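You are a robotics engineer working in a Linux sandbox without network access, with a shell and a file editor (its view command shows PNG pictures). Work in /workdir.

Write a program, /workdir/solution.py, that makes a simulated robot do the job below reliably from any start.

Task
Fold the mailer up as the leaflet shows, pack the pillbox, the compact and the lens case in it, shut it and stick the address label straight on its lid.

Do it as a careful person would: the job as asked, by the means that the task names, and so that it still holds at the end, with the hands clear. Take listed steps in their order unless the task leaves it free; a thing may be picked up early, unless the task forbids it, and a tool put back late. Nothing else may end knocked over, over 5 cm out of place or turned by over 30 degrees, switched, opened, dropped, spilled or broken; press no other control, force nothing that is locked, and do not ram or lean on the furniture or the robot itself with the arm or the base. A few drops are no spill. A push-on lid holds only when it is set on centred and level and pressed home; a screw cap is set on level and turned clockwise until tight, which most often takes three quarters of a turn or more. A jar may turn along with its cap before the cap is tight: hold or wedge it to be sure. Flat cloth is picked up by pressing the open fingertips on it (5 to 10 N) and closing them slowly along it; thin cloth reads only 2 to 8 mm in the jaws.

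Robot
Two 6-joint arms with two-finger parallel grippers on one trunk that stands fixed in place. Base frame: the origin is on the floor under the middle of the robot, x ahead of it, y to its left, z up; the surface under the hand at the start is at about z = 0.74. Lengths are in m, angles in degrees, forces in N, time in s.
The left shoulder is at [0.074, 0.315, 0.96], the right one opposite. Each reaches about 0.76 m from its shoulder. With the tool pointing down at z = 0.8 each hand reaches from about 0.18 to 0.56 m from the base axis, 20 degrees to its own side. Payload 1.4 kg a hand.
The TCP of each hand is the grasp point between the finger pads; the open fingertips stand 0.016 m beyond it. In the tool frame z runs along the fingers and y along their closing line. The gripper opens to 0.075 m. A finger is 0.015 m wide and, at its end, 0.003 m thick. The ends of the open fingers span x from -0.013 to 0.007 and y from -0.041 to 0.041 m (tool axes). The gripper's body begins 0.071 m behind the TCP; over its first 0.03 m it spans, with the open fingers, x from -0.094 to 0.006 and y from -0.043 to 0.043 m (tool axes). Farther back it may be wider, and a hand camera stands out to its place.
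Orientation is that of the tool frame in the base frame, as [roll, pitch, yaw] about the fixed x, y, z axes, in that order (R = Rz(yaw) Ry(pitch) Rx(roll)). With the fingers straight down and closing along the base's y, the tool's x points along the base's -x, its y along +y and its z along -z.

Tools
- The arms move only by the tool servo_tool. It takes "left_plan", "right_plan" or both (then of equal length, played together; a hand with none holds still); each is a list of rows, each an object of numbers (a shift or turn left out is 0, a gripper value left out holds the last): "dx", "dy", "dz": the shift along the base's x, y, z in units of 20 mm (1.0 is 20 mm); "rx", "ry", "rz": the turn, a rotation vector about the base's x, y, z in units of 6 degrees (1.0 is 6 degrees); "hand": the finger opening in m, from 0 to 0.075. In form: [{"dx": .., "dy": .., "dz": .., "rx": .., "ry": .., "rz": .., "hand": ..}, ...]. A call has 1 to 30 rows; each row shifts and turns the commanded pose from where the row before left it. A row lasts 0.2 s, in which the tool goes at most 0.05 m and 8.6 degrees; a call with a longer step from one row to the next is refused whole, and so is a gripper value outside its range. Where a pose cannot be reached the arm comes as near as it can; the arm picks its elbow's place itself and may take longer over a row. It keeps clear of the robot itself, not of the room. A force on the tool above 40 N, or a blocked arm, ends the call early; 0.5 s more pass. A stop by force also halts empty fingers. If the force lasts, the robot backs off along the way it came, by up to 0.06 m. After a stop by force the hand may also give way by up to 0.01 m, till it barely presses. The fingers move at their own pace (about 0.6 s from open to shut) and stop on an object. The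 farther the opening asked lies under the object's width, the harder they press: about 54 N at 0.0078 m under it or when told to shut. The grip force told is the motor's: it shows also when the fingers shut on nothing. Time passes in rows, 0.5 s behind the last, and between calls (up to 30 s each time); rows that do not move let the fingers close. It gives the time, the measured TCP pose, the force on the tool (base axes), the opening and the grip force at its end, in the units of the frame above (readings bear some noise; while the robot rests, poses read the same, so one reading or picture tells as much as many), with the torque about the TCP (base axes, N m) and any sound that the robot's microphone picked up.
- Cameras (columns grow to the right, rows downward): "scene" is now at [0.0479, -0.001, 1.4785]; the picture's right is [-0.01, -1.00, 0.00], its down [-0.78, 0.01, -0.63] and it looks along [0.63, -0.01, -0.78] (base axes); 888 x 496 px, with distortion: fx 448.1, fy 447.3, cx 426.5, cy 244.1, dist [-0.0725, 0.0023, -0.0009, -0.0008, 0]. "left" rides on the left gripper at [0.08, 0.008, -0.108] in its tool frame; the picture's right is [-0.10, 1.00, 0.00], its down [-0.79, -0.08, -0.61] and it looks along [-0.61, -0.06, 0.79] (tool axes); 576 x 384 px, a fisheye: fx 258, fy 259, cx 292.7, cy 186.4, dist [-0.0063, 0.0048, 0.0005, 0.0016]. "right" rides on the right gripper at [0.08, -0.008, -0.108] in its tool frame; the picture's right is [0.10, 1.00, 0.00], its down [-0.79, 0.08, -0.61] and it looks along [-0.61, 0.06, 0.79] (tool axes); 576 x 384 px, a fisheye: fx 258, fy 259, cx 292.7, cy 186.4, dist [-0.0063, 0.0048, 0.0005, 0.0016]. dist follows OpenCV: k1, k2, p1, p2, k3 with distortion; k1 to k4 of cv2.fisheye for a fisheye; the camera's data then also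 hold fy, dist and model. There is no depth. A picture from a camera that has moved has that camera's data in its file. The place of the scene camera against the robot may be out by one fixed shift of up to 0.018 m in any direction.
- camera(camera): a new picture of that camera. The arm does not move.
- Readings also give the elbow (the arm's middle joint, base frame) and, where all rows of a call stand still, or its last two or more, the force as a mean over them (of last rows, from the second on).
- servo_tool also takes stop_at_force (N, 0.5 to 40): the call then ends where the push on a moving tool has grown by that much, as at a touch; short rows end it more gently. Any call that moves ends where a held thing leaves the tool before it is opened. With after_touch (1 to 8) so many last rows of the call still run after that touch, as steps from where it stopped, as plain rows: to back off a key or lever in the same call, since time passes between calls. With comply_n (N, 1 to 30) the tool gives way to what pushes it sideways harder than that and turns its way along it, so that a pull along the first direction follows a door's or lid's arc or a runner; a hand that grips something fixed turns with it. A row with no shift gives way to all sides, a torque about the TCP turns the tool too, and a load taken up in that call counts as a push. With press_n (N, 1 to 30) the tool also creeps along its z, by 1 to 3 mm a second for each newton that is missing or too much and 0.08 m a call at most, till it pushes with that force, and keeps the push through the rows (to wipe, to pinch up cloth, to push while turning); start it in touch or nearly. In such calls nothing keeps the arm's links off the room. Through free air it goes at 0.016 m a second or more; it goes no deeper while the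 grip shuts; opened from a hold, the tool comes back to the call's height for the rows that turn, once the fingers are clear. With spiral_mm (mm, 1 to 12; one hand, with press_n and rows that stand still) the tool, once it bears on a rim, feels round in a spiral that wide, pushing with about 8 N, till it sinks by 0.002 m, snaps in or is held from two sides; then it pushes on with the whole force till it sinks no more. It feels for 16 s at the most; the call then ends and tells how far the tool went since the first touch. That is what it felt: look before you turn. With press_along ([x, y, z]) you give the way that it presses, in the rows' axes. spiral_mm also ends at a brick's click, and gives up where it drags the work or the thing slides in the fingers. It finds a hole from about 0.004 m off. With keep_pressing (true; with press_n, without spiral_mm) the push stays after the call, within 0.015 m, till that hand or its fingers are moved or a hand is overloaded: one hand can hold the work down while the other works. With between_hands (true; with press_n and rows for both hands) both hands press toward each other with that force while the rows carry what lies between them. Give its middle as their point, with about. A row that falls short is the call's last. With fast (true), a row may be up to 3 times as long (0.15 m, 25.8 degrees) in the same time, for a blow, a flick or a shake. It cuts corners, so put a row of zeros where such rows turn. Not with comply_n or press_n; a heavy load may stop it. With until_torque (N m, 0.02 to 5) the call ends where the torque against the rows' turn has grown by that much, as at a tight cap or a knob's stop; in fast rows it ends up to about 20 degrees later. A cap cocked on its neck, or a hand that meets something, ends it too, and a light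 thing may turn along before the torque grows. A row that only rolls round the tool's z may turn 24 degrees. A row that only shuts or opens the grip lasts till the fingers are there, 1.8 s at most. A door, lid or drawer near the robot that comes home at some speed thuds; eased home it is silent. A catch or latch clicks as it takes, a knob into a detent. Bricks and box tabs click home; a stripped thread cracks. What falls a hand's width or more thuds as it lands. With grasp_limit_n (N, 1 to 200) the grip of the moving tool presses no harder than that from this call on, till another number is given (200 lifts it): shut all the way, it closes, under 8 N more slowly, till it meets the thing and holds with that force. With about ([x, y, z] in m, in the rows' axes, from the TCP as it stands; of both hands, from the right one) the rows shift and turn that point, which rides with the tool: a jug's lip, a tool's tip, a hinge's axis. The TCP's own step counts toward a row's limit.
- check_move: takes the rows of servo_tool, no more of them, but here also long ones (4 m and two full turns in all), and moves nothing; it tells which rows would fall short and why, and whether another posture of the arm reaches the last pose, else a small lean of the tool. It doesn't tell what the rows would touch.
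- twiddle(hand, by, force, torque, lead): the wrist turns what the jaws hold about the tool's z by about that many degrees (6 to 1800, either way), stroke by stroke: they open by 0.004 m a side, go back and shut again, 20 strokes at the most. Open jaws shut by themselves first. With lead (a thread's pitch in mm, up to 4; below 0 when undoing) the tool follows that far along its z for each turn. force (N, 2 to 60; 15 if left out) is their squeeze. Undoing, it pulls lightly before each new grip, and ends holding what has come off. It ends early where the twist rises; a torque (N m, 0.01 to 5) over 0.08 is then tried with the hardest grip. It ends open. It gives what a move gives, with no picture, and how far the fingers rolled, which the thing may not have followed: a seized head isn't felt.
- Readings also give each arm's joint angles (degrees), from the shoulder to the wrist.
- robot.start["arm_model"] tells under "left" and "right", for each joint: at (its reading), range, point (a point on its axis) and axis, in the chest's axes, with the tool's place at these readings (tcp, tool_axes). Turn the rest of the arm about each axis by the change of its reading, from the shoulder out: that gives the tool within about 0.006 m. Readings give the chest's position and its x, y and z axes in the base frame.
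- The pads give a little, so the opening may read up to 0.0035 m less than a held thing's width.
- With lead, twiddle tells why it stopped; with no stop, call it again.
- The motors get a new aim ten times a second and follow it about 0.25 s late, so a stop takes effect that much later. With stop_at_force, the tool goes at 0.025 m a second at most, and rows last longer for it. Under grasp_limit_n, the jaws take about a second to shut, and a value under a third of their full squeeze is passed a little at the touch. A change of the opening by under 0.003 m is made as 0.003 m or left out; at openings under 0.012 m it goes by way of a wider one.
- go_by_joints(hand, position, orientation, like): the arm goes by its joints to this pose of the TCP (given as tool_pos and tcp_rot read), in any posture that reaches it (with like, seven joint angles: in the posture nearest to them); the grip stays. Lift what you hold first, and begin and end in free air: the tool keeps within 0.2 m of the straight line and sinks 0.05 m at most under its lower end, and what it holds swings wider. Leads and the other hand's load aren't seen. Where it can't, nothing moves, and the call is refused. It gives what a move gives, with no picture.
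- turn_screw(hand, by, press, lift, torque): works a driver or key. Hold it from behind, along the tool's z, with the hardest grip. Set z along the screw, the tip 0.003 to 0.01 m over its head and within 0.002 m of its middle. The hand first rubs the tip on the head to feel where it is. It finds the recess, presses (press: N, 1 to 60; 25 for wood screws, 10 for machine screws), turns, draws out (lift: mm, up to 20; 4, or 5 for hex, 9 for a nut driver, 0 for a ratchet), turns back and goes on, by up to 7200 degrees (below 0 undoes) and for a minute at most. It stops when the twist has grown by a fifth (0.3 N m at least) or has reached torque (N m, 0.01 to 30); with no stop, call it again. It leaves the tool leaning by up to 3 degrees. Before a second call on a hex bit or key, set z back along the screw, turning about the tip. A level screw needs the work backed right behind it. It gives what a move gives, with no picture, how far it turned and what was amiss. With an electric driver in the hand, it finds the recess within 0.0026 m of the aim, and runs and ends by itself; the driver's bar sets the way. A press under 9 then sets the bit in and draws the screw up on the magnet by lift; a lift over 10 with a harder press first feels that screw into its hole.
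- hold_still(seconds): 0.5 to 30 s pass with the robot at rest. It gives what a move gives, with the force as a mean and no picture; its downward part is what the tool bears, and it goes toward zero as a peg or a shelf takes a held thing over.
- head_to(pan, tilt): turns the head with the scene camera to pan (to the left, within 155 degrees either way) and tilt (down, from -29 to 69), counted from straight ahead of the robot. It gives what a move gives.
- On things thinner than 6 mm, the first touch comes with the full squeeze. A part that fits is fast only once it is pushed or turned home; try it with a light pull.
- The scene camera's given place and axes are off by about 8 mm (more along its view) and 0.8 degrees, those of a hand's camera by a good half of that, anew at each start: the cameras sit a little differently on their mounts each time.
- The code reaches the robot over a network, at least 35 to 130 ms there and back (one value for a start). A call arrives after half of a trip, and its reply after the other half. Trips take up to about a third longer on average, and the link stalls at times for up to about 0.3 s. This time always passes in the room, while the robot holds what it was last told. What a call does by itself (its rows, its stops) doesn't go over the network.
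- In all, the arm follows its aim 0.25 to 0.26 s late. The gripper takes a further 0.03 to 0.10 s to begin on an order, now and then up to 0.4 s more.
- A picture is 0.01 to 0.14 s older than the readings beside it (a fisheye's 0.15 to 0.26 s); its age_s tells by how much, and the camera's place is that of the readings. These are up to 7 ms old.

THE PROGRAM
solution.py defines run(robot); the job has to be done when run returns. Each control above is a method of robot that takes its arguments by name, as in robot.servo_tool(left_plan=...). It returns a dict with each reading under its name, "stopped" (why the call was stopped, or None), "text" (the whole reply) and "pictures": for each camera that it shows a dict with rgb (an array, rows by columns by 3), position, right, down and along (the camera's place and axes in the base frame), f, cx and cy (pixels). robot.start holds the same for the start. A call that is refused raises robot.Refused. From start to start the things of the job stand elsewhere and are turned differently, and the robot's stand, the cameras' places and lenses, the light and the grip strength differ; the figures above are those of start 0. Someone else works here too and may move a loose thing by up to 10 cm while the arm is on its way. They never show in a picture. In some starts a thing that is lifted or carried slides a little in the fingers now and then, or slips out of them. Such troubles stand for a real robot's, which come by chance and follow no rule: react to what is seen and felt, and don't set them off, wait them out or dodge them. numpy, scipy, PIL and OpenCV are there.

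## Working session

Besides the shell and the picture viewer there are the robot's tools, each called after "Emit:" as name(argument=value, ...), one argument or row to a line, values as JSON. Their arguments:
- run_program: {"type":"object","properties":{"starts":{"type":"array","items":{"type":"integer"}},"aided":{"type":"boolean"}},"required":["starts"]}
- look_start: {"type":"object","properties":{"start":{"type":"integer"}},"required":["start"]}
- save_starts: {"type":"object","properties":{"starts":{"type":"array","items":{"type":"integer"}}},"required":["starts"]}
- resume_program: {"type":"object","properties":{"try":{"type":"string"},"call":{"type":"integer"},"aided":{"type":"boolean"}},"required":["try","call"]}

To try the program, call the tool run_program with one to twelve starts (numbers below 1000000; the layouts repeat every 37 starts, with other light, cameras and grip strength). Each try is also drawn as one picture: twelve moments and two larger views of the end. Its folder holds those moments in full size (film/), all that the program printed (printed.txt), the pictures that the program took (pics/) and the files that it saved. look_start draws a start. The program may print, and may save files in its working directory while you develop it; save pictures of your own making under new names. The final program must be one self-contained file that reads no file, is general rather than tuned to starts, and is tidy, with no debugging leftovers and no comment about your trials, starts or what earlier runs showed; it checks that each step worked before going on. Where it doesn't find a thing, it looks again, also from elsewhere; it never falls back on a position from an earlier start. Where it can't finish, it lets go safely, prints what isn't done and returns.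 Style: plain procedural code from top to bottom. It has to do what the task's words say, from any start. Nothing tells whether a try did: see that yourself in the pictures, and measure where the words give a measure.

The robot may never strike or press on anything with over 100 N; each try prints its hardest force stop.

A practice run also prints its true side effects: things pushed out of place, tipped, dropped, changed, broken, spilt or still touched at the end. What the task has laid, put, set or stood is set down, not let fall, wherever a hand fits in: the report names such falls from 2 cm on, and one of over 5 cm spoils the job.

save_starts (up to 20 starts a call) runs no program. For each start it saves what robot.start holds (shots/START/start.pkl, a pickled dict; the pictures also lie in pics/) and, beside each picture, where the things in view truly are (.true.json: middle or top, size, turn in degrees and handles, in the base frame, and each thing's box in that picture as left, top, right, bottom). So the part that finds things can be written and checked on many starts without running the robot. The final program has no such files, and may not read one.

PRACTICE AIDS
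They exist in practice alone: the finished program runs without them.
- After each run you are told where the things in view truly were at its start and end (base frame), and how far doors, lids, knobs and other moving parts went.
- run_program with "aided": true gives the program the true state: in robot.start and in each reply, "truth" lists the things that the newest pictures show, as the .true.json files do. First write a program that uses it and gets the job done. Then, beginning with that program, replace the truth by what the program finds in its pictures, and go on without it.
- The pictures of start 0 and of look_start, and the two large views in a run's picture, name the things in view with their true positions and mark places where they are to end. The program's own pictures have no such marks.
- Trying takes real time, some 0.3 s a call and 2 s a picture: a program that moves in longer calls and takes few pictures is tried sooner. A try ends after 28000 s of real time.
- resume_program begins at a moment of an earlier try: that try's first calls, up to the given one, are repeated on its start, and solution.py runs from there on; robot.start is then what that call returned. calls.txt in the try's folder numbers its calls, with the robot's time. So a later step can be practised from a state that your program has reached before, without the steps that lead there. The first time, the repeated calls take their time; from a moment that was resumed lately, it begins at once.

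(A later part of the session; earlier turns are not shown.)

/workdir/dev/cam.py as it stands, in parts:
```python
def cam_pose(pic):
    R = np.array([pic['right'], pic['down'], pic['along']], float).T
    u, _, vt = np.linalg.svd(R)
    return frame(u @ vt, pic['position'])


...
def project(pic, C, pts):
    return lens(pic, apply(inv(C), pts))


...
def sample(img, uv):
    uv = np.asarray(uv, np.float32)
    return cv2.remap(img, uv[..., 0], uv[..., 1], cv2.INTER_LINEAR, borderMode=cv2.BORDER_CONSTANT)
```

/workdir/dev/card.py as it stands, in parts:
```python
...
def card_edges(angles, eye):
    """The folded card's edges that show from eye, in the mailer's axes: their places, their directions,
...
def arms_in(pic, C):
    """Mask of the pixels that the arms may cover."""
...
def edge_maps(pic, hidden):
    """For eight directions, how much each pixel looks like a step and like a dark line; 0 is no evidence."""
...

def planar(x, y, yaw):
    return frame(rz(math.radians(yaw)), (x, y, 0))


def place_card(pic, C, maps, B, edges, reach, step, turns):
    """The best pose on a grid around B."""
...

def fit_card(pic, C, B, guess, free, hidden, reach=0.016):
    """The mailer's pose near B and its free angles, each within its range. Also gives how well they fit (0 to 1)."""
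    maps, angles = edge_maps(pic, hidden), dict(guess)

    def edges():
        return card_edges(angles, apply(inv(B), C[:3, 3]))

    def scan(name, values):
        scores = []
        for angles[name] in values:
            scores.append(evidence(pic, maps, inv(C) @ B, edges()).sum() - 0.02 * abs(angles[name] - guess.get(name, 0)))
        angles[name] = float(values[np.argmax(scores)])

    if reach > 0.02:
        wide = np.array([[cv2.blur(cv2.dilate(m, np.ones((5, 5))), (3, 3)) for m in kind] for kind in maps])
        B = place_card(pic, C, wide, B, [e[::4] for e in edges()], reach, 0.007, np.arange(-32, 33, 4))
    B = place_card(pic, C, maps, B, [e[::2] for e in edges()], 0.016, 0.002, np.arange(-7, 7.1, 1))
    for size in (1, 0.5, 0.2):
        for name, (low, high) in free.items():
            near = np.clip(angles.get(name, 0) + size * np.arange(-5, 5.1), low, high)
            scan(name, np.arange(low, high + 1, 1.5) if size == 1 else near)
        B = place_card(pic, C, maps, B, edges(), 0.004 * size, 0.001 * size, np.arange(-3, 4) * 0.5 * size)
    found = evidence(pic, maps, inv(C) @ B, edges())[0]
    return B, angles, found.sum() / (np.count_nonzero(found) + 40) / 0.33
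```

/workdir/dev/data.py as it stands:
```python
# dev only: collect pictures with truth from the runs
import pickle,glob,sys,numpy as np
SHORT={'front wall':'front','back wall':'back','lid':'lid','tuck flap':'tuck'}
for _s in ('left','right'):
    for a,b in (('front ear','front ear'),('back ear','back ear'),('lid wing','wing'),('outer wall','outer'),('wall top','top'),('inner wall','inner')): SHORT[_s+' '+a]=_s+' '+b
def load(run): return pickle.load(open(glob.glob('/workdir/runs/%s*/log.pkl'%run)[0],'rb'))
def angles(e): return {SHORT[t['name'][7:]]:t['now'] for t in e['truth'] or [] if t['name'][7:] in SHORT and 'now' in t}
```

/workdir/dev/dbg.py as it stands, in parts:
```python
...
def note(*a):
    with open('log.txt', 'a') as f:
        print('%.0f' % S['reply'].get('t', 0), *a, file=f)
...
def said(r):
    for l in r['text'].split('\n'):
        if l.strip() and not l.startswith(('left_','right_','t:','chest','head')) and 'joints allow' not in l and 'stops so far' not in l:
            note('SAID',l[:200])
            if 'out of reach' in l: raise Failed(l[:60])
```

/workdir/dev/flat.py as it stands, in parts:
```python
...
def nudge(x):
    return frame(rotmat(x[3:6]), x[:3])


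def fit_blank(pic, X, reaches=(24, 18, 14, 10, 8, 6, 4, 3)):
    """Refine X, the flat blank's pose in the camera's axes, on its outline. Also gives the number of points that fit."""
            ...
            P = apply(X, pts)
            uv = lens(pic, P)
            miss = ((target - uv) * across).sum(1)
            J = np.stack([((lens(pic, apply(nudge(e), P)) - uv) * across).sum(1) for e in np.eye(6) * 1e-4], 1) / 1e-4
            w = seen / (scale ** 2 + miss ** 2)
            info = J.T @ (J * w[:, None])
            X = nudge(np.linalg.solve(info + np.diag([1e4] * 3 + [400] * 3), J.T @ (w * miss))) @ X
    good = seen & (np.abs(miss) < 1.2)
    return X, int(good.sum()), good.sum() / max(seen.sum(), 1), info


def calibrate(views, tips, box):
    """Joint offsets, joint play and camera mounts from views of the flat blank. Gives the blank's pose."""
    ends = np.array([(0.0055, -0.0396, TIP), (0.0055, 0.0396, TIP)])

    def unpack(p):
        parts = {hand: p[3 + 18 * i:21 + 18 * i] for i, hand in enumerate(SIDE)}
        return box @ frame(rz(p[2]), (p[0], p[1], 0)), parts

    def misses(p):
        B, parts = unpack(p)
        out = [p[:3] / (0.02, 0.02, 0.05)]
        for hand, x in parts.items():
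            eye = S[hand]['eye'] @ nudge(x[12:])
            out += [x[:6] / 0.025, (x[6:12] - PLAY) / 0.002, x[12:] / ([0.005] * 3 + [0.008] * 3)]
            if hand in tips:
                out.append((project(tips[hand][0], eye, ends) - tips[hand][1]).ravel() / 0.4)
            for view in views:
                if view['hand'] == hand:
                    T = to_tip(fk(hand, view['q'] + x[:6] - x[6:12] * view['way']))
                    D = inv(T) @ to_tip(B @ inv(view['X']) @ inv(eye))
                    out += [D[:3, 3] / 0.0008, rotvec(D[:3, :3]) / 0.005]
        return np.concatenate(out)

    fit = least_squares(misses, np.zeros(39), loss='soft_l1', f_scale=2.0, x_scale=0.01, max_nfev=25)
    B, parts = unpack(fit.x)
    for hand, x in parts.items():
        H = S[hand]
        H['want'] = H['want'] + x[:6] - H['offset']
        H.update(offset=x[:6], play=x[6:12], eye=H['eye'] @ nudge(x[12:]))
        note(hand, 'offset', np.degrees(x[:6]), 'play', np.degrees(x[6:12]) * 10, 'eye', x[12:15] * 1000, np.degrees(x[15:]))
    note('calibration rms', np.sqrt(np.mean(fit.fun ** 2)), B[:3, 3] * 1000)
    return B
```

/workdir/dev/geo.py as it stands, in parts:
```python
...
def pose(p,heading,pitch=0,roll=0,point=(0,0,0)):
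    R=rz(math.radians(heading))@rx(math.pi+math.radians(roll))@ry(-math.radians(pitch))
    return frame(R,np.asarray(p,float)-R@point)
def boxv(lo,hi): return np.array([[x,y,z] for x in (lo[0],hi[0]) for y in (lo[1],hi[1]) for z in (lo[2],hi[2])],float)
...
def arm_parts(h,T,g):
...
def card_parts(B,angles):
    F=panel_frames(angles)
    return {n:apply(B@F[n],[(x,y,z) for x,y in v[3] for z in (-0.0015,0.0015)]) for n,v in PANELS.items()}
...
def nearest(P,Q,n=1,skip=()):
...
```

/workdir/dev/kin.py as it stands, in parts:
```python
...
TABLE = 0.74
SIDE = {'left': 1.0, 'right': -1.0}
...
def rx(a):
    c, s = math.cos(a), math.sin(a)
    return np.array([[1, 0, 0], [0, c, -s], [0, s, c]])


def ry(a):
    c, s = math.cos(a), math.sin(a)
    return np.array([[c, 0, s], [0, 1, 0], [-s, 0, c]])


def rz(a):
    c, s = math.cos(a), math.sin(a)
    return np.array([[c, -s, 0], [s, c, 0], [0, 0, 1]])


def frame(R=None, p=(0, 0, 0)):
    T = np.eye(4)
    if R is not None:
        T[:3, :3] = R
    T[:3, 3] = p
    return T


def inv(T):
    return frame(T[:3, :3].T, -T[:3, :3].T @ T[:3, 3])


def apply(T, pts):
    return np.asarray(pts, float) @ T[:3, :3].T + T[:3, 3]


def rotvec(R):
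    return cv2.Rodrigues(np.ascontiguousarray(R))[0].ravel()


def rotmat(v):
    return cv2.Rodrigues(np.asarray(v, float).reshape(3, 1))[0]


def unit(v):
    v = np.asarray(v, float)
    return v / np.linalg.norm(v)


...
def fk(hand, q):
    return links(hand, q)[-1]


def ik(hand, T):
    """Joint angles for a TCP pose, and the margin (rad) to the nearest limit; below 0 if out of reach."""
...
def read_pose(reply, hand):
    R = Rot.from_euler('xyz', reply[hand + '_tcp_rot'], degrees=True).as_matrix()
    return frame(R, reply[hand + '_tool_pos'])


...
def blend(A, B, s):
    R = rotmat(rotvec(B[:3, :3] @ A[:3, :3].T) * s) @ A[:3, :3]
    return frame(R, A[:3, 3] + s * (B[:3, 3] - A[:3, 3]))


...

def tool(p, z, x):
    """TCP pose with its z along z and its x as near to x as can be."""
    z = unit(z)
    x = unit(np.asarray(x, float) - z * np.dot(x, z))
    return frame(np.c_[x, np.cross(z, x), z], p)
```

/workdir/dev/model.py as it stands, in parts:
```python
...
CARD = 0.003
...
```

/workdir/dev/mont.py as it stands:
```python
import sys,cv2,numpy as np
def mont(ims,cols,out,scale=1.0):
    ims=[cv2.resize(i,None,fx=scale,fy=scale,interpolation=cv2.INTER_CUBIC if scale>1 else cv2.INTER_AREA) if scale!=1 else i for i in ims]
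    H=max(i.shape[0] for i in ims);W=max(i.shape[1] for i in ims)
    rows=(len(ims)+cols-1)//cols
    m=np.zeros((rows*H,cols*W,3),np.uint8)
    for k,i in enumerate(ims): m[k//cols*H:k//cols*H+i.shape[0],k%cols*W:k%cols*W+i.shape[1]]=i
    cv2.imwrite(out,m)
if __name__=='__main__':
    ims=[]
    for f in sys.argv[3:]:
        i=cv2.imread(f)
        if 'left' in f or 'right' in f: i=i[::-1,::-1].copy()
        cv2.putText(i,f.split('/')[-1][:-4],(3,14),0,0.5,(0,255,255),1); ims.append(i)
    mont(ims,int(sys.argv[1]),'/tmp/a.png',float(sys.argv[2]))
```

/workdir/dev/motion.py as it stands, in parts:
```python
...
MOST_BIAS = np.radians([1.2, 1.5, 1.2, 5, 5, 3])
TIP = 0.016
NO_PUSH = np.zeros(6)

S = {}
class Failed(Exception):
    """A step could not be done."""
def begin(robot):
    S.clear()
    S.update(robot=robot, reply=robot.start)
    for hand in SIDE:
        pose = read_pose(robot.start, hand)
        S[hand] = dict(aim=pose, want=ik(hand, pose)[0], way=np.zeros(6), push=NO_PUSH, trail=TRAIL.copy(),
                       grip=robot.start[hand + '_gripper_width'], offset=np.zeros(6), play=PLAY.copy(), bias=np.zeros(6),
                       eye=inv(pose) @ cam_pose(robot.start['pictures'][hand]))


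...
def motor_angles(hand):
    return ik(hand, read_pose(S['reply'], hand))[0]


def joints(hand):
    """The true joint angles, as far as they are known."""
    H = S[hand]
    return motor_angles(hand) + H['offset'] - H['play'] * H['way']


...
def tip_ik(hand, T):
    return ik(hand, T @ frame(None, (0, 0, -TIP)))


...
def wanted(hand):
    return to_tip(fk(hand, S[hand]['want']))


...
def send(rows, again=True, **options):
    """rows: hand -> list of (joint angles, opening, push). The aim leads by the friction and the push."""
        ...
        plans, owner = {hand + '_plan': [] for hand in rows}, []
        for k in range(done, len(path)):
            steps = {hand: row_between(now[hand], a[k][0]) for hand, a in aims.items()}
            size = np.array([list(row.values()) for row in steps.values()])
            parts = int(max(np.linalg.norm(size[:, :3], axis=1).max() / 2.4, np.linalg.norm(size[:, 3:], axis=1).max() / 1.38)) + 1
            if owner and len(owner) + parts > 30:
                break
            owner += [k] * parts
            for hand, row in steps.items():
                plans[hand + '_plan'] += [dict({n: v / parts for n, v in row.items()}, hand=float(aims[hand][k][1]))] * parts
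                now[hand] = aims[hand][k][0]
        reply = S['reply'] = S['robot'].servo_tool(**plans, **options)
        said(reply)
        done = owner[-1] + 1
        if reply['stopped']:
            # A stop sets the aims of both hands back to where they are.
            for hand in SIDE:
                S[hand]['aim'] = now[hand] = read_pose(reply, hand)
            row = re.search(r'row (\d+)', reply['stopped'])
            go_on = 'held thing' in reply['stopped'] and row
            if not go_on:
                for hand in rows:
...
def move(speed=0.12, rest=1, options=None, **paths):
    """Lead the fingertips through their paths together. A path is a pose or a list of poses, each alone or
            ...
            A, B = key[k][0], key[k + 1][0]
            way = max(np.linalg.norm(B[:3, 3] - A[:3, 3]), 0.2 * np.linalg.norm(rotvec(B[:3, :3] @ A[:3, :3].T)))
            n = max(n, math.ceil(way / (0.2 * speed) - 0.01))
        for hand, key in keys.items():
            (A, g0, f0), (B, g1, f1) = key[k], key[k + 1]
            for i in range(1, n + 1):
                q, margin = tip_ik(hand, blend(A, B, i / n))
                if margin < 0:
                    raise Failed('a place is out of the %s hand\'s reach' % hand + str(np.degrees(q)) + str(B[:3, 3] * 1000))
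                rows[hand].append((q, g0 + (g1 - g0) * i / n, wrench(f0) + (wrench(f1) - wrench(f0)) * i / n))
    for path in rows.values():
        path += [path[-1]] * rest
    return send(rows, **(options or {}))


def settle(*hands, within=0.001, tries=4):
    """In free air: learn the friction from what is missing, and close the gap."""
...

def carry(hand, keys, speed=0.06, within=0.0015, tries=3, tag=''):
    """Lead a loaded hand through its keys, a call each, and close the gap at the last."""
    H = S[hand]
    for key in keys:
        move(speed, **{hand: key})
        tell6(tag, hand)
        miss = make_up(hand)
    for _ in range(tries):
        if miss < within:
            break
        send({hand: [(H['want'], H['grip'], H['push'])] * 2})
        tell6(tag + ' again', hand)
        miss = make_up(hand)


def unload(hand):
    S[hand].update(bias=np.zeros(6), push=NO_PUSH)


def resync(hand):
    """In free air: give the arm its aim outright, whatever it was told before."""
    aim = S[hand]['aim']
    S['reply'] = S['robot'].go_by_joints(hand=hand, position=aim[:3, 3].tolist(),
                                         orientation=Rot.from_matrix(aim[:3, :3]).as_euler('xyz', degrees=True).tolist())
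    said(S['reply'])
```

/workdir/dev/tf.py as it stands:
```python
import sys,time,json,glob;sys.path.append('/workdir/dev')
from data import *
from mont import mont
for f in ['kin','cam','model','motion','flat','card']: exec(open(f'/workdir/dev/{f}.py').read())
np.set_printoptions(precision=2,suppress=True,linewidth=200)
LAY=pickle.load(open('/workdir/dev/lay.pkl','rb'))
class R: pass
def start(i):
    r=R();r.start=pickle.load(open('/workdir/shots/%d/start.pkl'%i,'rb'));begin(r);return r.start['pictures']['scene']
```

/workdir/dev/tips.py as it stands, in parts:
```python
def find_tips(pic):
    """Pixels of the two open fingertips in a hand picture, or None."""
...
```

View /tmp/a.png

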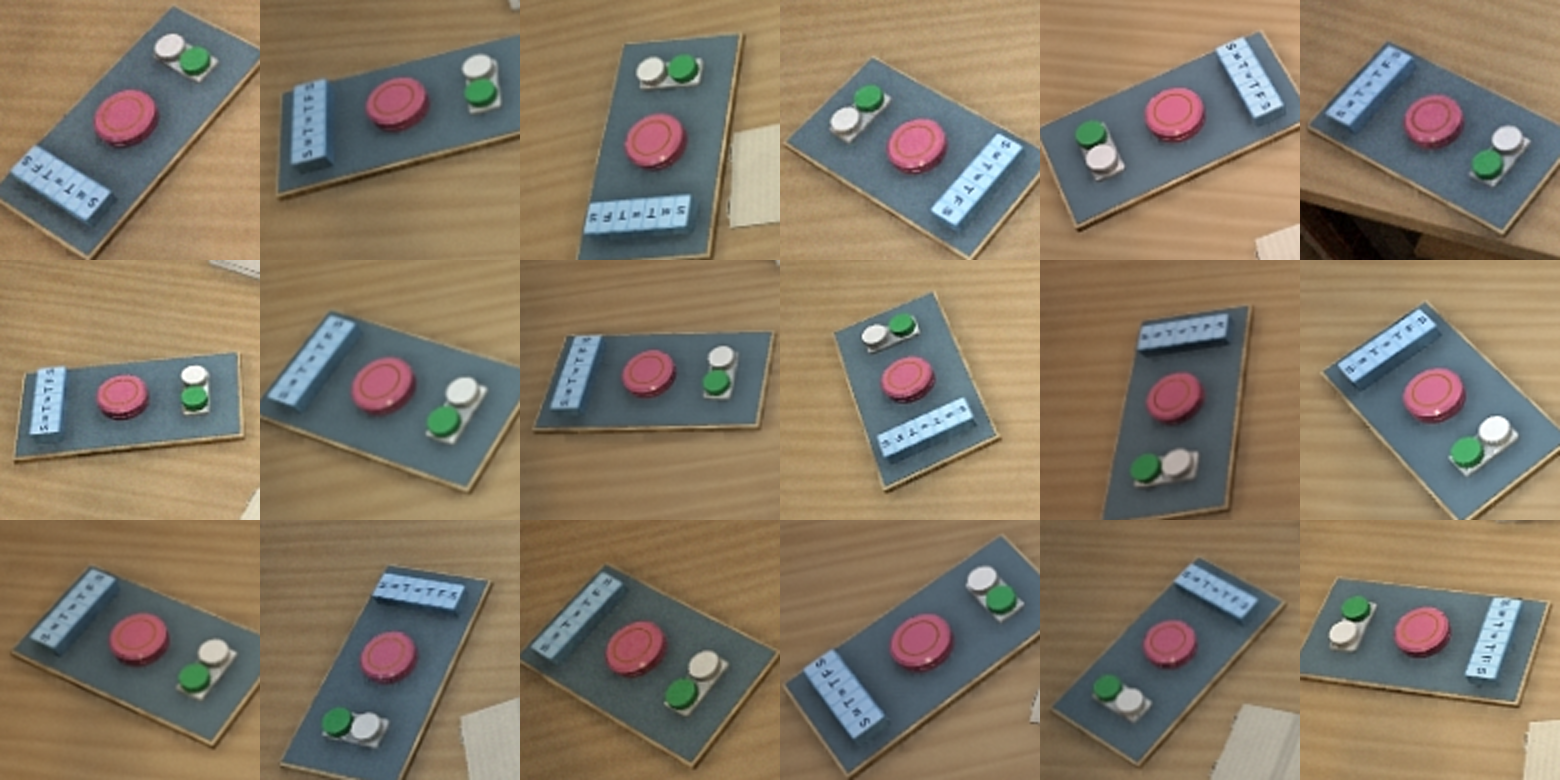

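```bash
cd /workdir; cat > dev/things.py <<'E'


def disc(x, r):
    return [(x + r * math.cos(a), r * math.sin(a)) for a in np.arange(24) * math.pi / 12]


def oblong(x, length, width):
    return [(x + i * length / 2, j * width / 2) for i, j in ((1, 1), (-1, 1), (-1, -1), (1, -1))]


def tints(view):
    """How much each pixel has of each tint; the view's colours are shares of the table's."""
    r, g, b = np.moveaxis(view, -1, 0)
    bluish = np.clip((b / (r + 0.05) - 1.75) / 0.3, 0, 1)
    return {'pink': np.clip(np.minimum(r, b) - g, 0, 1) / 0.4, 'green': np.clip(g - np.maximum(r, 0.78 * b), 0, 1) / 0.3,
            'blue': bluish * b / 1.7, 'slate': bluish * np.clip(b / 0.7, 0, 1), 'white': np.minimum(b, 2 * r) / 1.5,
            'black': np.clip((0.62 - g) / 0.15, 0, 1) * (g > 0)}


# For each thing: the height of its top, the turn after which it looks the same, and the parts of its top as
# (tint, outline, how much that tint counts against it when seen round the outline).
LOOKS = {'pillbox': (0.018, 180, [('blue', oblong(0, 0.098, 0.032), 0.5)]),
         'compact': (0.017, 1, [('pink', disc(0, 0.027), 0.5)]),
         'lens case': (0.017, 360, [('green', disc(0.016, 0.0135), 0.5), ('white', disc(-0.016, 0.0135), 0.7)]),
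         'board': (0.01, 180, [('slate', oblong(0, 0.126, 0.246), 0.5)]),
         'label': (0.075, 360, [('white', oblong(0, 0.09, 0.06), 1.0), ('black', oblong(0.072, 0.045, 0.11), 0.0)])}


def plan_view(pic, C, x, y, z):
    """The picture laid on the level z over the grid of x and y, in shares of the table's colour."""
    grid = np.stack(np.broadcast_arrays(x[:, None], y, z), -1)
    rgb = pic['rgb'].astype(np.float32)
    r, g, b = np.moveaxis(rgb, -1, 0) + 1
    wood = (r > 1.12 * g) & (g > 1.25 * b) & (r > 0.35 * np.percentile(r, 95))
    table = np.median(rgb[wood], 0) if wood.mean() > 0.03 else np.percentile(r, 70) * np.array([1, 0.78, 0.52])
    return (sample(rgb, project(pic, C, grid)) / table).astype(np.float32)


def match(pic, C, name, z, middle, reach, step, turns):
    """The pose within reach of middle at which the thing's top, on the level z, fits best, and its score."""
    parts = LOOKS[name][2]
    half = int((max(np.linalg.norm(part[1], axis=1).max() for part in parts) + 0.008) / step) + 1
    line = np.arange(-half - int(reach / step), half + int(reach / step) + 1) * step
    tint = tints(plan_view(pic, C, middle[0] + line, middle[1] + line, z))
    best = (None, -9)
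    for turn in turns:
        R, score = rz(math.radians(turn)), 0
        for colour, outline, against in parts:
            inner = np.zeros((2 * half + 1,) * 2, np.uint8)
            corners = (np.array(outline) @ R[:2, :2].T)[:, ::-1] / step + half
            cv2.fillPoly(inner, [np.round(corners * 16).astype(np.int32)], 255, cv2.LINE_AA, 4)
            ring = cv2.dilate(inner, cv2.getStructuringElement(cv2.MORPH_ELLIPSE, (2 * int(0.006 / step) + 1,) * 2)) - inner
            kernel = (inner / inner.sum() - against * (ring / ring.sum())).astype(np.float32)
            score = score + cv2.matchTemplate(tint[colour], kernel, cv2.TM_CCORR) / len(parts)
        i, j = np.unravel_index(score.argmax(), score.shape)
        if score[i, j] > best[1]:
            best = frame(R, (middle[0] + line[half + i], middle[1] + line[half + j], z)), float(score[i, j])
    return best


def yaw_of(T):
    return math.degrees(math.atan2(T[1, 0], T[0, 0]))


def find(pic, C, name, base, middle, reach):
    """Pose of the top of a thing that stands on the level base, and its score."""
    height, period, _ = LOOKS[name]
    T, _ = match(pic, C, name, base + height, middle, reach, 0.003, np.arange(0, period, 9))
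    return match(pic, C, name, base + height, T[:2, 3], 0.008, 0.001, yaw_of(T) + np.arange(-8, 9, 1 if period > 1 else 99))
E
cat > /tmp/t.py <<'E'
exec(open('/workdir/dev/tf.py').read());exec(open('/workdir/dev/things.py').read())
ims=[];ch=[]
for i in range(37):
    pic=start(i);C=cam_pose(pic);hid=arms_in(pic,C);t=time.time();st=S['reply']
    ch.append(np.r_[[v for k,v in st.items() if 'chest' in k][0],np.ravel([v for k,v in st.items() if 'chest' in k][1])])
    m=LAY[i]['mailer'];G=frame(rz(np.radians(m['yaw']+90)),(*m['centre'][:2],0.7415))
    B,A,q=fit_card(pic,C,G,{},{},hid,0.04)
    X,n,part,info=fit_blank(pic,inv(C)@B,(8,6,4,3,3))
    if n<330: continue
    C=G@inv(X);out=[]
    for name,tn,base,mid,dy in (('pillbox','pillbox',0.75,(0.5,0.35),0),('compact','compact',0.75,(0.5,0.35),0),('lens case','lens case',0.75,(0.5,0.35),0),('board','lost property board',0.74,(0.5,0.35),0),('label','address label',0.74,(0.45,-0.4),90)):
        if tn not in LAY[i]: out.append(' '*20);continue
        tr=LAY[i][tn];u,v=project(pic,C,np.array(tr['centre'])).astype(int)
        if hid[v-15:v+15,u-15:u+15].mean()>0.1: out.append(' '*20);continue
        T,sc=find(pic,C,name,base,mid,0.33);d=(T[:2,3]-tr['centre'][:2])*1000
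        a=0 if name=='compact' else (yaw_of(T)-tr['yaw']-dy+90)%(360 if name=='label' else 180)-90
        out.append('%4.0f %4.0f %4.0f %.2f '%(*d,a,sc))
        if name=='label' and len(ims)<12: ims.append(cv2.resize(pic['rgb'][v-55:v+35,u-55:u+45,::-1],None,fx=2.6,fy=2.6,interpolation=cv2.INTER_CUBIC))
    print('%2d'%i,'|'.join(out),'%.1fs'%(time.time()-t))
print(np.min(ch,0),np.max(ch,0))
mont(ims,6,'/tmp/a.png')
E
python3 /tmp/t.py
```

```text
 0   -3    2    0 0.98 |  -5   -0    0 0.79 |  -2    2   -2 0.95 |  -3    6    0 0.56 |   2   -3  180 0.65  1.1s
 2    2    4   -1 1.01 |   1    1    0 0.87 |   4    3   -0 1.12 |                    |   9   11   97 0.75  1.0s
 3    0    2    0 1.13 |  -2   -1    0 0.89 |   1    1   -5 1.12 |                    |  -1   -3  179 0.83  1.0s
 5   -6    1   -1 0.96 |  -6    1    0 0.93 |  -5    2    0 0.98 |                    |                     0.7s
11    2    4    0 0.91 |   1    1    0 0.79 |   5    2   -3 0.91 |   2    3    1 0.57 |   1    5  139 0.69  1.0s
12                     |                    |                    |                    |  -1   -1  177 0.74  0.7s
13    2    1    0 1.12 |  -2   -1    0 0.84 |   0    3    2 0.98 |  -1    2    2 0.54 |   0   -3  179 0.76  1.0s
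15    3    3   -1 1.06 |  -1    0    0 0.83 |   1    2    3 1.05 |   1    2    1 0.65 |   0   -3  181 0.88  1.0s
16                     |                    |                    |                    |                     0.6s
20    1    2    1 1.01 |   0    1    0 0.87 |   2    1   -1 1.11 |                    |                     0.8s
21    0    0    1 1.10 |  -3    1    0 0.91 |   0    2    2 0.98 |  -1    5    0 0.63 |  15    7   95 0.73  1.0s
22   -1    3    0 0.99 |  -3    0    0 0.84 |   0    1   -2 0.95 |                    |                     0.7s
23                     |                    |                    |                    |-232  -40  146 0.74  0.8s
24                     |                    |                    |                    |                     0.6s
25                     |                    |                    |                    |                     0.6s
26    1    2    0 1.07 |                    |                    |                    |  -2   -2  179 0.80  0.8s
29   -2    1    0 1.14 |  -5   -0    0 0.84 |  -2    2    1 1.05 |                    |   2   -4  179 0.85  0.9s
31   -2    2    1 1.11 |                    |                    |                    |   2   -3  181 0.79  0.8s
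32   -4    1    1 1.04 |  -7   -1    0 0.79 |  -5    0    4 1.01 |  -7    3    0 0.52 |   2   -4  179 0.68  1.0s
33   -3    2    1 0.61 |  -5   -2    0 0.78 |  -3    0   -4 0.85 |  -6   -1   -2 0.44 |   3   -4  181 0.62  1.1s
34   -1    2   -1 1.02 |  -3    1    0 0.84 |   0    3   -2 1.06 |  -2    3   -2 0.67 |   2   -4  181 0.86  1.0s
35   -1   -0    1 1.09 |  -1    0    0 0.79 |   1    2   -2 0.98 |   1    0    1 0.62 |   7   11   96 0.74  1.0s
36   -3    1    0 1.00 |  -5   -1    0 0.86 |  -2    2   -3 0.99 |                    |                     0.7s
[-0.   -0.    0.96  1.   -0.    0.    0.    1.    0.    0.    0.    1.  ] [0.   0.   0.96 1.   0.   0.   0.   1.   0.   0.   0.   1.  ]
```

View /tmp/a.png

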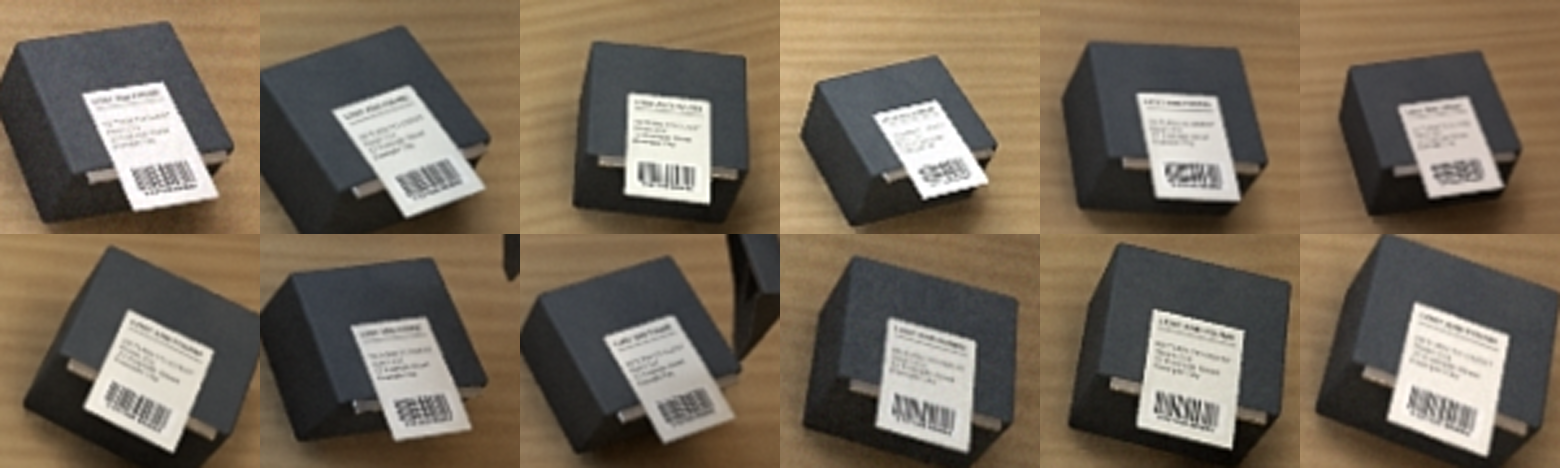

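```bash
cd /workdir; python3 - <<'E'
s=open('dev/things.py').read()
s=s.replace("('black', oblong(0.072, 0.045, 0.11), 0.0)","('slate', oblong(0.072, 0.045, 0.11), 0.0)").replace(""",
            'black': np.clip((0.62 - g) / 0.15, 0, 1) * (g > 0)}""","}")
open('dev/things.py','w').write(s)
E
python3 /tmp/t.py | cut -c88-110 | grep '[0-9]\.[0-9][0-9]' | tr '\n' ';'; echo; df -h /workdir | tail -1; du -sh runs; cat runs/*/log.txt | grep SAID | sed 's/^[0-9]* SAID //; s/[-0-9.]\+/#/g' | sort | uniq -c | sort -rn | head -24 | cut -c1-230; grep -E 'squeezed|rolled|back' runs/048_start0/log.txt | cut -c1-70 | head -14; ls runs/071_start0/pics | head -4
```

```text
   2   -3    0 0.45  1.;  -2   -2    0 0.60  0.;  -1   -2   -1 0.56  1.;  -2   -3    1 0.41  1.;  -1   -1   -1 0.46  0.;  -1   -3    0 0.47  1.;   0   -3    1 0.55  1.;   2   -4    1 0.47  1.;   3   -3   -1 0.41  0.;  -3   -2    1 0.61  0.;   1   -4    1 0.55  0.;   2   -3    1 0.52  0.;   2   -4   -1 0.45  1.;   3   -4  180 0.34  1.;   2   -4    1 0.52  1.;  -5    0   -1 0.55  1.;
/dev/vda        252G  3.1G   79G   4% /
1.5G	runs
     14 stops so far: #, the hardest at # N
      7 stopped in row # (left hand): the held thing left the tool; the commanded pose is now the measured one
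      5 stopped in row # (right hand): the held thing left the tool; the commanded pose is now the measured one
      4 right hand out of reach, approached as far as the arm can: row # (row #: the arm would meet the other arm; short by # m and # degrees)
      3 stopped in row # (left hand): the force on the tool passed its limit at # N (the readings are from after the stop); the commanded pose is now the measured one
      2 the right forearm leant on something, up to # N
      2 the left forearm leant on something, up to # N
      2 right hand out of reach, approached as far as the arm can: row # (row #: the arm would meet the robot's body; short by # m and # degrees)
      2 heard: click, click
      1 stopped in row # (right hand): the force on the tool passed its limit at # N (the readings are from after the stop); the commanded pose is now the measured one
      1 stopped in row # (left hand): the arm was blocked (forearm on something outside); the commanded pose is now the measured one
324 squeezed 0.0695 inner at 5.8
329   pic 8 right rolled | riw=46 rwt=2 fw=95 ([0.431, -0.006, 0.742],
333   pic 9 right back | riw=20
344 squeezed 0.0612 inner at -0.4
349   pic 10 right rolled | riw=68 ([0.431, -0.012, 0.742], 0.0, 0)
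353   pic 11 right back | riw=34 ([0.43, -0.011, 0.742], 0.0, 0)
362 squeezed 0.0515 inner at -8.1
368   pic 12 right rolled | riw=87 ([0.43, -0.02, 0.742], 0.0, 0)
371   pic 13 right back | riw=45 ([0.43, -0.015, 0.741], -1.0, 0)
378 squeezed 0.0435 inner at -8.6
383   pic 14 right rolled | riw=93 rwt=9 ([0.43, -0.028, 0.741], 0.0, 
387   pic 15 right back | riw=50 rwt=1 ([0.43, -0.027, 0.742], 0.0, 0)
406 squeezed 0.0683 inner at 5.6
411   pic 17 left rolled | liw=47 ([0.43, -0.026, 0.742], 0.0, 0)
749_scene.json
749_scene.png
754_left.json
754_left.png
```

```bash
cd /workdir; cat > /tmp/t.py <<'E'
exec(open('/workdir/dev/geo.py').read())
BOX={'front':89,'back':90}
for h in SIDE: BOX.update({h+' '+k:90 for k in ('front ear','back ear','outer','top','inner')})
for y0 in (0,-0.04):
  B=frame(None,(0.42,y0,0.7415));Q=card_parts(B,BOX);Q.pop('floor')
  for name,w,Ys,Xs in (('pill',0.038,(0,-0.012),(-0.005,0,0.005,0.01)),('lens',0.036,(-0.032,),(-0.013,-0.008))):
    for pitch in (26,38):
        res=[]
        for X in Xs:
          for Y in Ys:
            for head in (90,100):
              for roll in (0,-4,-7,-10,-13):
                c=[]
                for z in (0.0065,0.03,0.07):
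                    P,q,m=arm_parts('left',B@pose((X,Y,z),head,pitch,roll,(0.002,0,0)),w);c+=nearest(P,Q)
                res.append((min(c),X,Y,head,roll))
        res.sort(reverse=True);print(y0,name,pitch,res[:3])
E
python3 /tmp/t.py
```

```text
0 pill 26 [((0.0, 'm5', 'tuck'), 0.01, 0, 100, -7), ((0.0, 'm5', 'tuck'), 0.01, 0, 100, -10), ((0.0, 'm5', 'tuck'), 0.01, 0, 90, -7)]
0 pill 38 [((0.0, 'm5', 'tuck'), 0.01, 0, 100, -4), ((0.0, 'm5', 'tuck'), 0.01, 0, 100, -7), ((0.0, 'm5', 'tuck'), 0.01, 0, 90, -7)]
0 lens 26 [((0.0, 'm5', 'tuck'), -0.008, -0.032, 90, 0), ((0.0, 'f-3', 'front'), -0.008, -0.032, 100, 0), ((0.0, 'f-3', 'front'), -0.008, -0.032, 90, -4)]
0 lens 38 [((0.0, 'cam', 'left outer'), -0.008, -0.032, 90, 0), ((0.0, 'cam', 'left outer'), -0.008, -0.032, 90, -4), ((0.0, 'cam', 'left outer'), -0.008, -0.032, 90, -7)]
-0.04 pill 26 [((0.0, 'm5', 'tuck'), 0.01, 0, 100, -7), ((0.0, 'm5', 'tuck'), 0.01, 0, 100, -10), ((0.0, 'm5', 'tuck'), 0.01, 0, 90, -7)]
-0.04 pill 38 [((0.0, 'm5', 'tuck'), 0.01, 0, 100, -4), ((0.0, 'm5', 'tuck'), 0.01, 0, 100, -7), ((0.0, 'm5', 'tuck'), 0.01, 0, 90, -7)]
-0.04 lens 26 [((0.0, 'm5', 'tuck'), -0.008, -0.032, 90, 0), ((0.0, 'f-3', 'front'), -0.008, -0.032, 100, 0), ((0.0, 'f-3', 'front'), -0.008, -0.032, 90, -4)]
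-0.04 lens 38 [((0.0, 'cam', 'left outer'), -0.008, -0.032, 90, 0), ((0.0, 'cam', 'left outer'), -0.008, -0.032, 90, -4), ((0.0, 'cam', 'left outer'), -0.008, -0.032, 90, -7)]
```

```bash
cd /workdir; cat > /tmp/t.py <<'E'
exec(open('/workdir/dev/geo.py').read())
from scipy.optimize import differential_evolution
BOX={'front':89,'back':90}
for h in SIDE: BOX.update({h+' '+k:90 for k in ('front ear','back ear','outer','top','inner')})
B=frame(None,(0.42,0,0.7415));Q=card_parts(B,BOX);Q.pop('floor')
for k in list(Q):
    if 'ear' in k: Q.pop(k)
rng=np.random.default_rng(0)
def cl(p,w,L):
    X,Y,head,pitch,roll=p;best=(99,)
    for z in (0.0065,0.04):
        T=B@pose((X,Y,z),head,pitch,roll,(0.002,0,0));P,q,m=arm_parts('left',T,w);P.pop('upper')
        P['item']=apply(B@pose((X,Y,z+0.005),head,0,0),boxv((-L/2,-0.016,-0.008),(L/2,0.016,0.008)))
        best=min(best,nearest(P,Q)[0])
        if best[0]==0: break
    return best
for name,w,L,Yr in (('pill',0.038,0.098,(-0.02,0.02)),('lens',0.036,0.062,(-0.04,-0.015))):
  for pr in ((-5,12),(12,30),(30,45)):
    lo=np.array([-0.02,Yr[0],60,pr[0],-18]);hi=np.array([0.02,Yr[1],150,pr[1],5]);res=[]
    for i in range(500):
        if i<300 or not res or res[0][0][0]==0: p=rng.uniform(lo,hi)
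        else: p=np.clip(res[rng.integers(3)][1]+rng.normal(size=5)*(hi-lo)*0.07,lo,hi)
        res.append((cl(p,w,L),p));res.sort(key=lambda r:-r[0][0])
    for c,p in res[:2]: print(name,c,p*(1000,1000,1,1,1))
E
python3 /tmp/t.py
```

```text
pill (6.4, 'm5', 'lid') [  9.  -14.7  85.2   5.5 -11.3]
pill (6.3, 'f-3', 'right top') [  5.1 -11.3  91.    5.9 -11.2]
pill (3.6, 'm5', 'tuck') [ 15.3  18.   93.4  16.8 -17.2]
pill (0.0, 'f-1', 'front') [-19.4   1.6 102.3  17.   -3.8]
pill (0.0, 'f-2', 'front') [ -4.9   7.  144.5  42.1 -10. ]
pill (0.0, 'f-1', 'front') [-17.2  18.8  90.6  40.8 -16.7]
lens (7.6, 'f-3', 'front') [ 16.7 -15.   84.6   9.6 -18. ]
lens (7.5, 'f-3', 'front') [ 15.8 -15.   85.7  12.  -18. ]
lens (5.5, 'm5', 'tuck') [  7.7 -17.6  88.2  12.  -14.6]
lens (5.3, 'f-3', 'front') [  6.  -16.5  89.4  12.7 -14.4]
lens (0.0, 'f-1', 'front') [-15.9 -25.  120.5  34.6  -6.4]
lens (0.0, 'cam', 'front') [  6.3 -33.8 119.4  32.7  -8.7]
```

```bash
cd /workdir; mkdir -p src; cp dev/kin.py dev/cam.py dev/model.py dev/tips.py dev/card.py dev/things.py src/; python3 - <<'E'
s=open('/workdir/src/kin.py').read()
s=s[:s.index('def tool(p, z, x):')]+'''def pose(p, heading, pitch=0, roll=0, point=(0, 0, 0)):
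    """A hand pose with its point at p. heading: where the camera's side faces; the wrist leans to that side by
    pitch and to the tool's +y by roll (degrees)."""
    R = rz(math.radians(heading)) @ rx(math.radians(180 + roll)) @ ry(-math.radians(pitch))
    return frame(R, np.asarray(p, float) - R @ point)


def planar(x, y, yaw=0):
    return frame(rz(math.radians(yaw)), (x, y, 0))


def yaw_of(T):
    return math.degrees(math.atan2(T[1, 0], T[0, 0]))


def moved(T, x=0.0, y=0.0, z=0.0):
    return frame(None, (x, y, z)) @ T


def up(T, z):
    return moved(T, z=z)
'''
open('/workdir/src/kin.py','w').write(s)
s=open('/workdir/src/card.py').read()
s=s.replace('''def planar(x, y, yaw):
    return frame(rz(math.radians(yaw)), (x, y, 0))


''','')
s=s.replace('''    maps, angles = edge_maps(pic, hidden), dict(guess)
''','''    angles = dict(guess)
''').replace("def fit_card(pic, C, B, guess, free, hidden, reach=0.016):","def fit_card(pic, C, maps, B, guess, free):")
s=s.replace('''    if reach > 0.02:
        wide = np.array([[cv2.blur(cv2.dilate(m, np.ones((5, 5))), (3, 3)) for m in kind] for kind in maps])
        B = place_card(pic, C, wide, B, [e[::4] for e in edges()], reach, 0.007, np.arange(-32, 33, 4))
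''','')
s=s.replace('''def fit_card(''','''def search_card(pic, C, maps, B, angles, reach, turn):
    """The mailer's rough pose, far and wide around B."""
    wide = np.array([[cv2.blur(cv2.dilate(m, np.ones((5, 5))), (3, 3)) for m in kind] for kind in maps])
    edges = [e[::4] for e in card_edges(angles, apply(inv(B), C[:3, 3]))]
    return place_card(pic, C, wide, B, edges, reach, 0.008, np.arange(-turn, turn + 1, 4))


def fit_card(''')
open('/workdir/src/card.py','w').write(s)
s=open('/workdir/src/things.py').read()
s=s.replace('''def yaw_of(T):
    return math.degrees(math.atan2(T[1, 0], T[0, 0]))


''','')
open('/workdir/src/things.py','w').write(s)

s=open('/workdir/dev/motion.py').read()
s=s.replace("grip=robot.start[hand + '_gripper_width'], offset","grip=min(robot.start[hand + '_gripper_width'], WIDE), offset")
s=s.replace("TIP = 0.016\n","TIP = 0.016\nWIDE = 0.075\n")
s=s.replace("hand=float(aims[hand][k][1]))] * parts","hand=opening)] * parts").replace("""            for hand, row in steps.items():
""","""            for hand, row in steps.items():
                opening = float(np.clip(aims[hand][k][1], 0, WIDE))
""")
s=s.replace("""        said(reply)
        done""","""        said(reply)  #dev
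        S['heard'] += 'click' in reply['text']
        if 'out of reach' in reply['text']:
            raise Failed('an arm could not get where it had to')
        done""").replace("S.update(robot=robot, reply=robot.start)","S.update(robot=robot, reply=robot.start, heard=0)")
s=s.replace("""raise Failed('a place is out of the %s hand\\'s reach' % hand + str(np.degrees(q)) + str(B[:3, 3] * 1000))""","""note('REACH', hand, np.degrees(q), B[:3, 3] * 1000)  #dev
                    raise Failed('a place is out of the %s hand\\'s reach' % hand)""")
s=s[:s.index('def carry(hand')]+'''def unload(hand):
    S[hand].update(bias=np.zeros(6), push=NO_PUSH)


def stay(hand, rows=3, grip=None, **options):
    """Keep the hand where it is for some rows, with another opening if one is given."""
    H = S[hand]
    send({hand: [(H['want'], H['grip'] if grip is None else grip, H['push'])] * rows}, **options)


def relax(hand, grip):
    """Take all load off the hand where it has got to, then open it."""
    unload(hand)
    S[hand].update(way=np.zeros(6))
    S[hand].update(want=joints(hand))
    stay(hand)
    stay(hand, 3, grip, grasp_limit_n=200)


def wait(seconds):
    S['reply'] = S['robot'].hold_still(seconds=seconds)


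def width(hand):
    return S['reply'][hand + '_gripper_width']


def reach_margin(hand, poses):
    return min(tip_ik(hand, T)[1] for T in poses)


def resync(hand):
    """In free air: give the arm its aim outright, whatever it was told before."""
    aim = S[hand]['aim']
    S['reply'] = S['robot'].go_by_joints(hand=hand, position=aim[:3, 3].tolist(),
                                         orientation=Rot.from_matrix(aim[:3, :3]).as_euler('xyz', degrees=True).tolist())


def park(*hands, wide=False):
    x, y = (0.22, 0.52) if wide else (0.27, 0.4)
    for hand in hands:
        unload(hand)
    move(0.2, **{hand: pose((x, y * SIDE[hand], 0.94), 180) for hand in hands})


def picture(camera):
    pic = S['robot'].camera(camera=camera)['pictures'][camera]
    keep(camera, pic)  #dev
    return pic


def eye_of(hand):
    return fk(hand, joints(hand)) @ S[hand]['eye']
'''
open('/workdir/src/motion.py','w').write(s)
s=open('/workdir/dev/flat.py').read()
s=s.replace("    return X, int(good.sum()), good.sum() / max(seen.sum(), 1), info","    return X, int(good.sum()) * (good.sum() > 0.72 * seen.sum())")
s=s.replace("""        note(hand, 'offset', np.degrees(x[:6]), 'play', np.degrees(x[6:12]) * 10, 'eye', x[12:15] * 1000, np.degrees(x[15:]))
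    note('calibration rms', np.sqrt(np.mean(fit.fun ** 2)), B[:3, 3] * 1000)
    return B""","""    return B, np.sqrt(np.mean(fit.fun ** 2))""")
s=s.replace('''    """Joint offsets, joint play and camera mounts from views of the flat blank. Gives the blank's pose."""''','''    """Joint offsets, joint play and camera mounts from views of the flat blank. Gives its pose and the misfit."""''')
s=s.replace("eye = S[hand]['eye'] @ nudge(x[12:])","eye = S[hand]['mount'] @ nudge(x[12:])").replace("eye=H['eye'] @ nudge(x[12:]))","eye=H['mount'] @ nudge(x[12:]))")
s=s.replace("""            if hand in tips:
                out.append((project(tips[hand][0], eye, ends) - tips[hand][1]).ravel() / 0.4)
""","""            if hand in tips:
                out.append((project(tips[hand][0], eye, ends) - tips[hand][1]).ravel() / 0.4)
""")
open('/workdir/src/flat.py','w').write(s)
s=open('/workdir/src/motion.py').read()
s=s.replace("""        pose = read_pose(robot.start, hand)
        S[hand] = dict(aim=pose, want=ik(hand, pose)[0],""","""        T = read_pose(robot.start, hand)
        mount = inv(T) @ cam_pose(robot.start['pictures'][hand])
        S[hand] = dict(aim=T, want=ik(hand, T)[0],""").replace("eye=inv(pose) @ cam_pose(robot.start['pictures'][hand]))","mount=mount, eye=mount)")
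open('/workdir/src/motion.py','w').write(s)
E
cat > src/look.py <<'E'


FLOOR = TABLE + CARD / 2
SURVEY = (((0.0, 0.03, 0.08), 150, 10, 0), ((-0.03, 0.02, 0.07), 80, 13, -21), ((0.02, 0.0, 0.07), 130, 35, 0),
          ((-0.06, -0.03, 0.07), 220, 5, 14), ((0.03, 0.07, 0.07), 180, 0, 25), ((-0.07, 0.03, 0.08), 130, -3, -9),
          ((0.0, 0.06, 0.09), 200, 30, 25))


def mirror(hand, T):
    """What is a pose for the left hand, as the same pose for this hand on its own side."""
    m = np.array([1, SIDE[hand], 1, 1])
    return T * m * m[:, None]


def find_blank():
    """A scene picture, and the flat blank's pose in that camera's axes."""
    for tilt in (56, 50, 63):
        S['reply'] = S['robot'].head_to(pan=0, tilt=tilt)
        pic = picture('scene')
        C = cam_pose(pic)
        maps = edge_maps(pic, arms_in(pic, C))
        B = search_card(pic, C, maps, frame(None, (0.44, -0.04, FLOOR)), {}, 0.3, 88)
        X, count = fit_blank(pic, inv(C) @ fit_card(pic, C, maps, B, {}, {})[0], (8, 6, 4, 3, 3))
        note('blank', count, (C @ X)[:3, 3] * 1000, yaw_of(C @ X))  #dev
        if count > 300:
            return pic, X
    raise Failed('the flat mailer is not to be seen')


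def survey(hand, B):
    """Pictures of the blank from this hand in several postures."""
    base = np.array([0.06, 0.3 * SIDE[hand], FLOOR])
    middle = base + unit(B[:3, 3] - base) * min(np.linalg.norm(B[:3, 3] - base), 0.49)
    above = moved(mirror(hand, pose((-0.04, 0.08, 0.15), 150)), *middle)
    move(0.2, **{hand: (above, WIDE)})
    views = []
    for key in SURVEY:
        T = moved(mirror(hand, pose(*key)), *middle)
        if reach_margin(hand, [blend(wanted(hand), T, s) for s in (0.25, 0.5, 0.75, 1)]) > 0.05:
            move(rest=2, **{hand: T})
            settle(hand, within=0.002, tries=1)
            views.append(dict(hand=hand, pic=picture(hand), q=motor_angles(hand), way=S[hand]['way'].copy()))
    move(0.2, **{hand: above})
    park(hand, wide=True)
    return views


def fit_views(views, B):
    """Find the blank in the hands' pictures and calibrate the arms on them."""
    tips = {}
    for hand in SIDE:
        found = [(v['pic'], t) for v in views if v['hand'] == hand for t in [find_tips(v['pic'])] if t is not None]
        note('tips', hand, [t.ravel() for _, t in found])  #dev
        if found:
            tips[hand] = found[0][0], np.median([t for _, t in found], 0)
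    starts = [planar(x, y) for x in (0, -0.018, 0.018) for y in (0, -0.018, 0.018)]
    for _ in range(3):
        for v in views:
            H = S[v['hand']]
            X = inv(fk(v['hand'], v['q'] + H['offset'] - H['play'] * v['way']) @ H['eye']) @ B
            v['X'], v['count'] = max((fit_blank(v['pic'], X @ start) for start in starts), key=lambda fit: fit[1])
        good = [v for v in views if v['count'] > 110]
        B, misfit = calibrate(good, tips, B)
        starts = starts[:1]
        note('calibrated', [v['count'] for v in views], '%.2f' % misfit, B[:3, 3] * 1000, yaw_of(B))  #dev
    return B, misfit < 1.6 and all(sum(v['hand'] == hand for v in good) > 3 and hand in tips for hand in SIDE)


def get_bearings():
    """Find the blank, and on it learn where the hands and all cameras truly are."""
    park('left', 'right', wide=True)
    pic, X = find_blank()
    for _ in range(3):
        before = cam_pose(pic) @ X
        B = up(planar(*before[:2, 3], yaw_of(before)), FLOOR)
        views = survey('left', B) + survey('right', B)
        pic, X = find_blank()
        shift = inv(before) @ cam_pose(pic) @ X
        if np.linalg.norm(shift[:2, 3]) > 0.004 or abs(yaw_of(shift)) > 1:
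            continue
        B, good = fit_views(views, B)
        if good:
            S.update(box=B, scene=B @ inv(X), angles={})
            calibrated()  #dev
            return
    raise Failed('the arms could not be calibrated on the blank')


def look(guess=None, free=None):
    """Update the mailer's pose, and those of its angles that are free within a range, from the scene camera."""
    angles, free = {**S['angles'], **(guess or {})}, free or {}
    for _ in range(2):
        pic, C = picture('scene'), S['scene']
        maps = edge_maps(pic, arms_in(pic, C))
        near = fit_card(pic, C, maps, S['box'], angles, free)
        far = fit_card(pic, C, maps, search_card(pic, C, maps, S['box'], angles, 0.12, 32), angles, free)
        B, found, fit = far if far[2] > near[2] + 0.04 else near
        looked(B, found, free, fit, near[2])  #dev
        if fit > 0.22:
            shift = np.linalg.norm(B[:3, 3] - S['box'][:3, 3])
            S.update(box=B, angles=found)
            return shift
    raise Failed('the mailer is not to be seen')
E
python3 - <<'E'
exec(open('/workdir/src/kin.py').read())
def tool(p, z, x):
    z = unit(z); x = unit(np.asarray(x, float) - z * np.dot(x, z)); return frame(np.c_[x, np.cross(z, x), z], p)
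def lean(p,heading,tilt=0,toward=None):
    a=math.radians(heading); t=math.radians(toward)
    return rotmat(np.array([-math.sin(t),math.cos(t),0])*math.radians(tilt))@tool((0,0,0),(0,0,-1),(math.cos(a),math.sin(a),0))[:3,:3]
for (h,t,w),k in zip(((150,10,150),(80,25,140),(130,35,130),(220,15,150),(180,25,90),(130,10,240)),((150,10,0),(80,13,-21),(130,35,0),(220,5,14),(180,0,25),(130,-3,-9))):
    print(np.degrees(np.linalg.norm(rotvec(lean(0,h,t,w).T@pose((0,0,0),*k)[:3,:3]))).round(1),end=' ')
E
```

```text
0.0 2.5 0.0 0.6 0.0 0.6 
```

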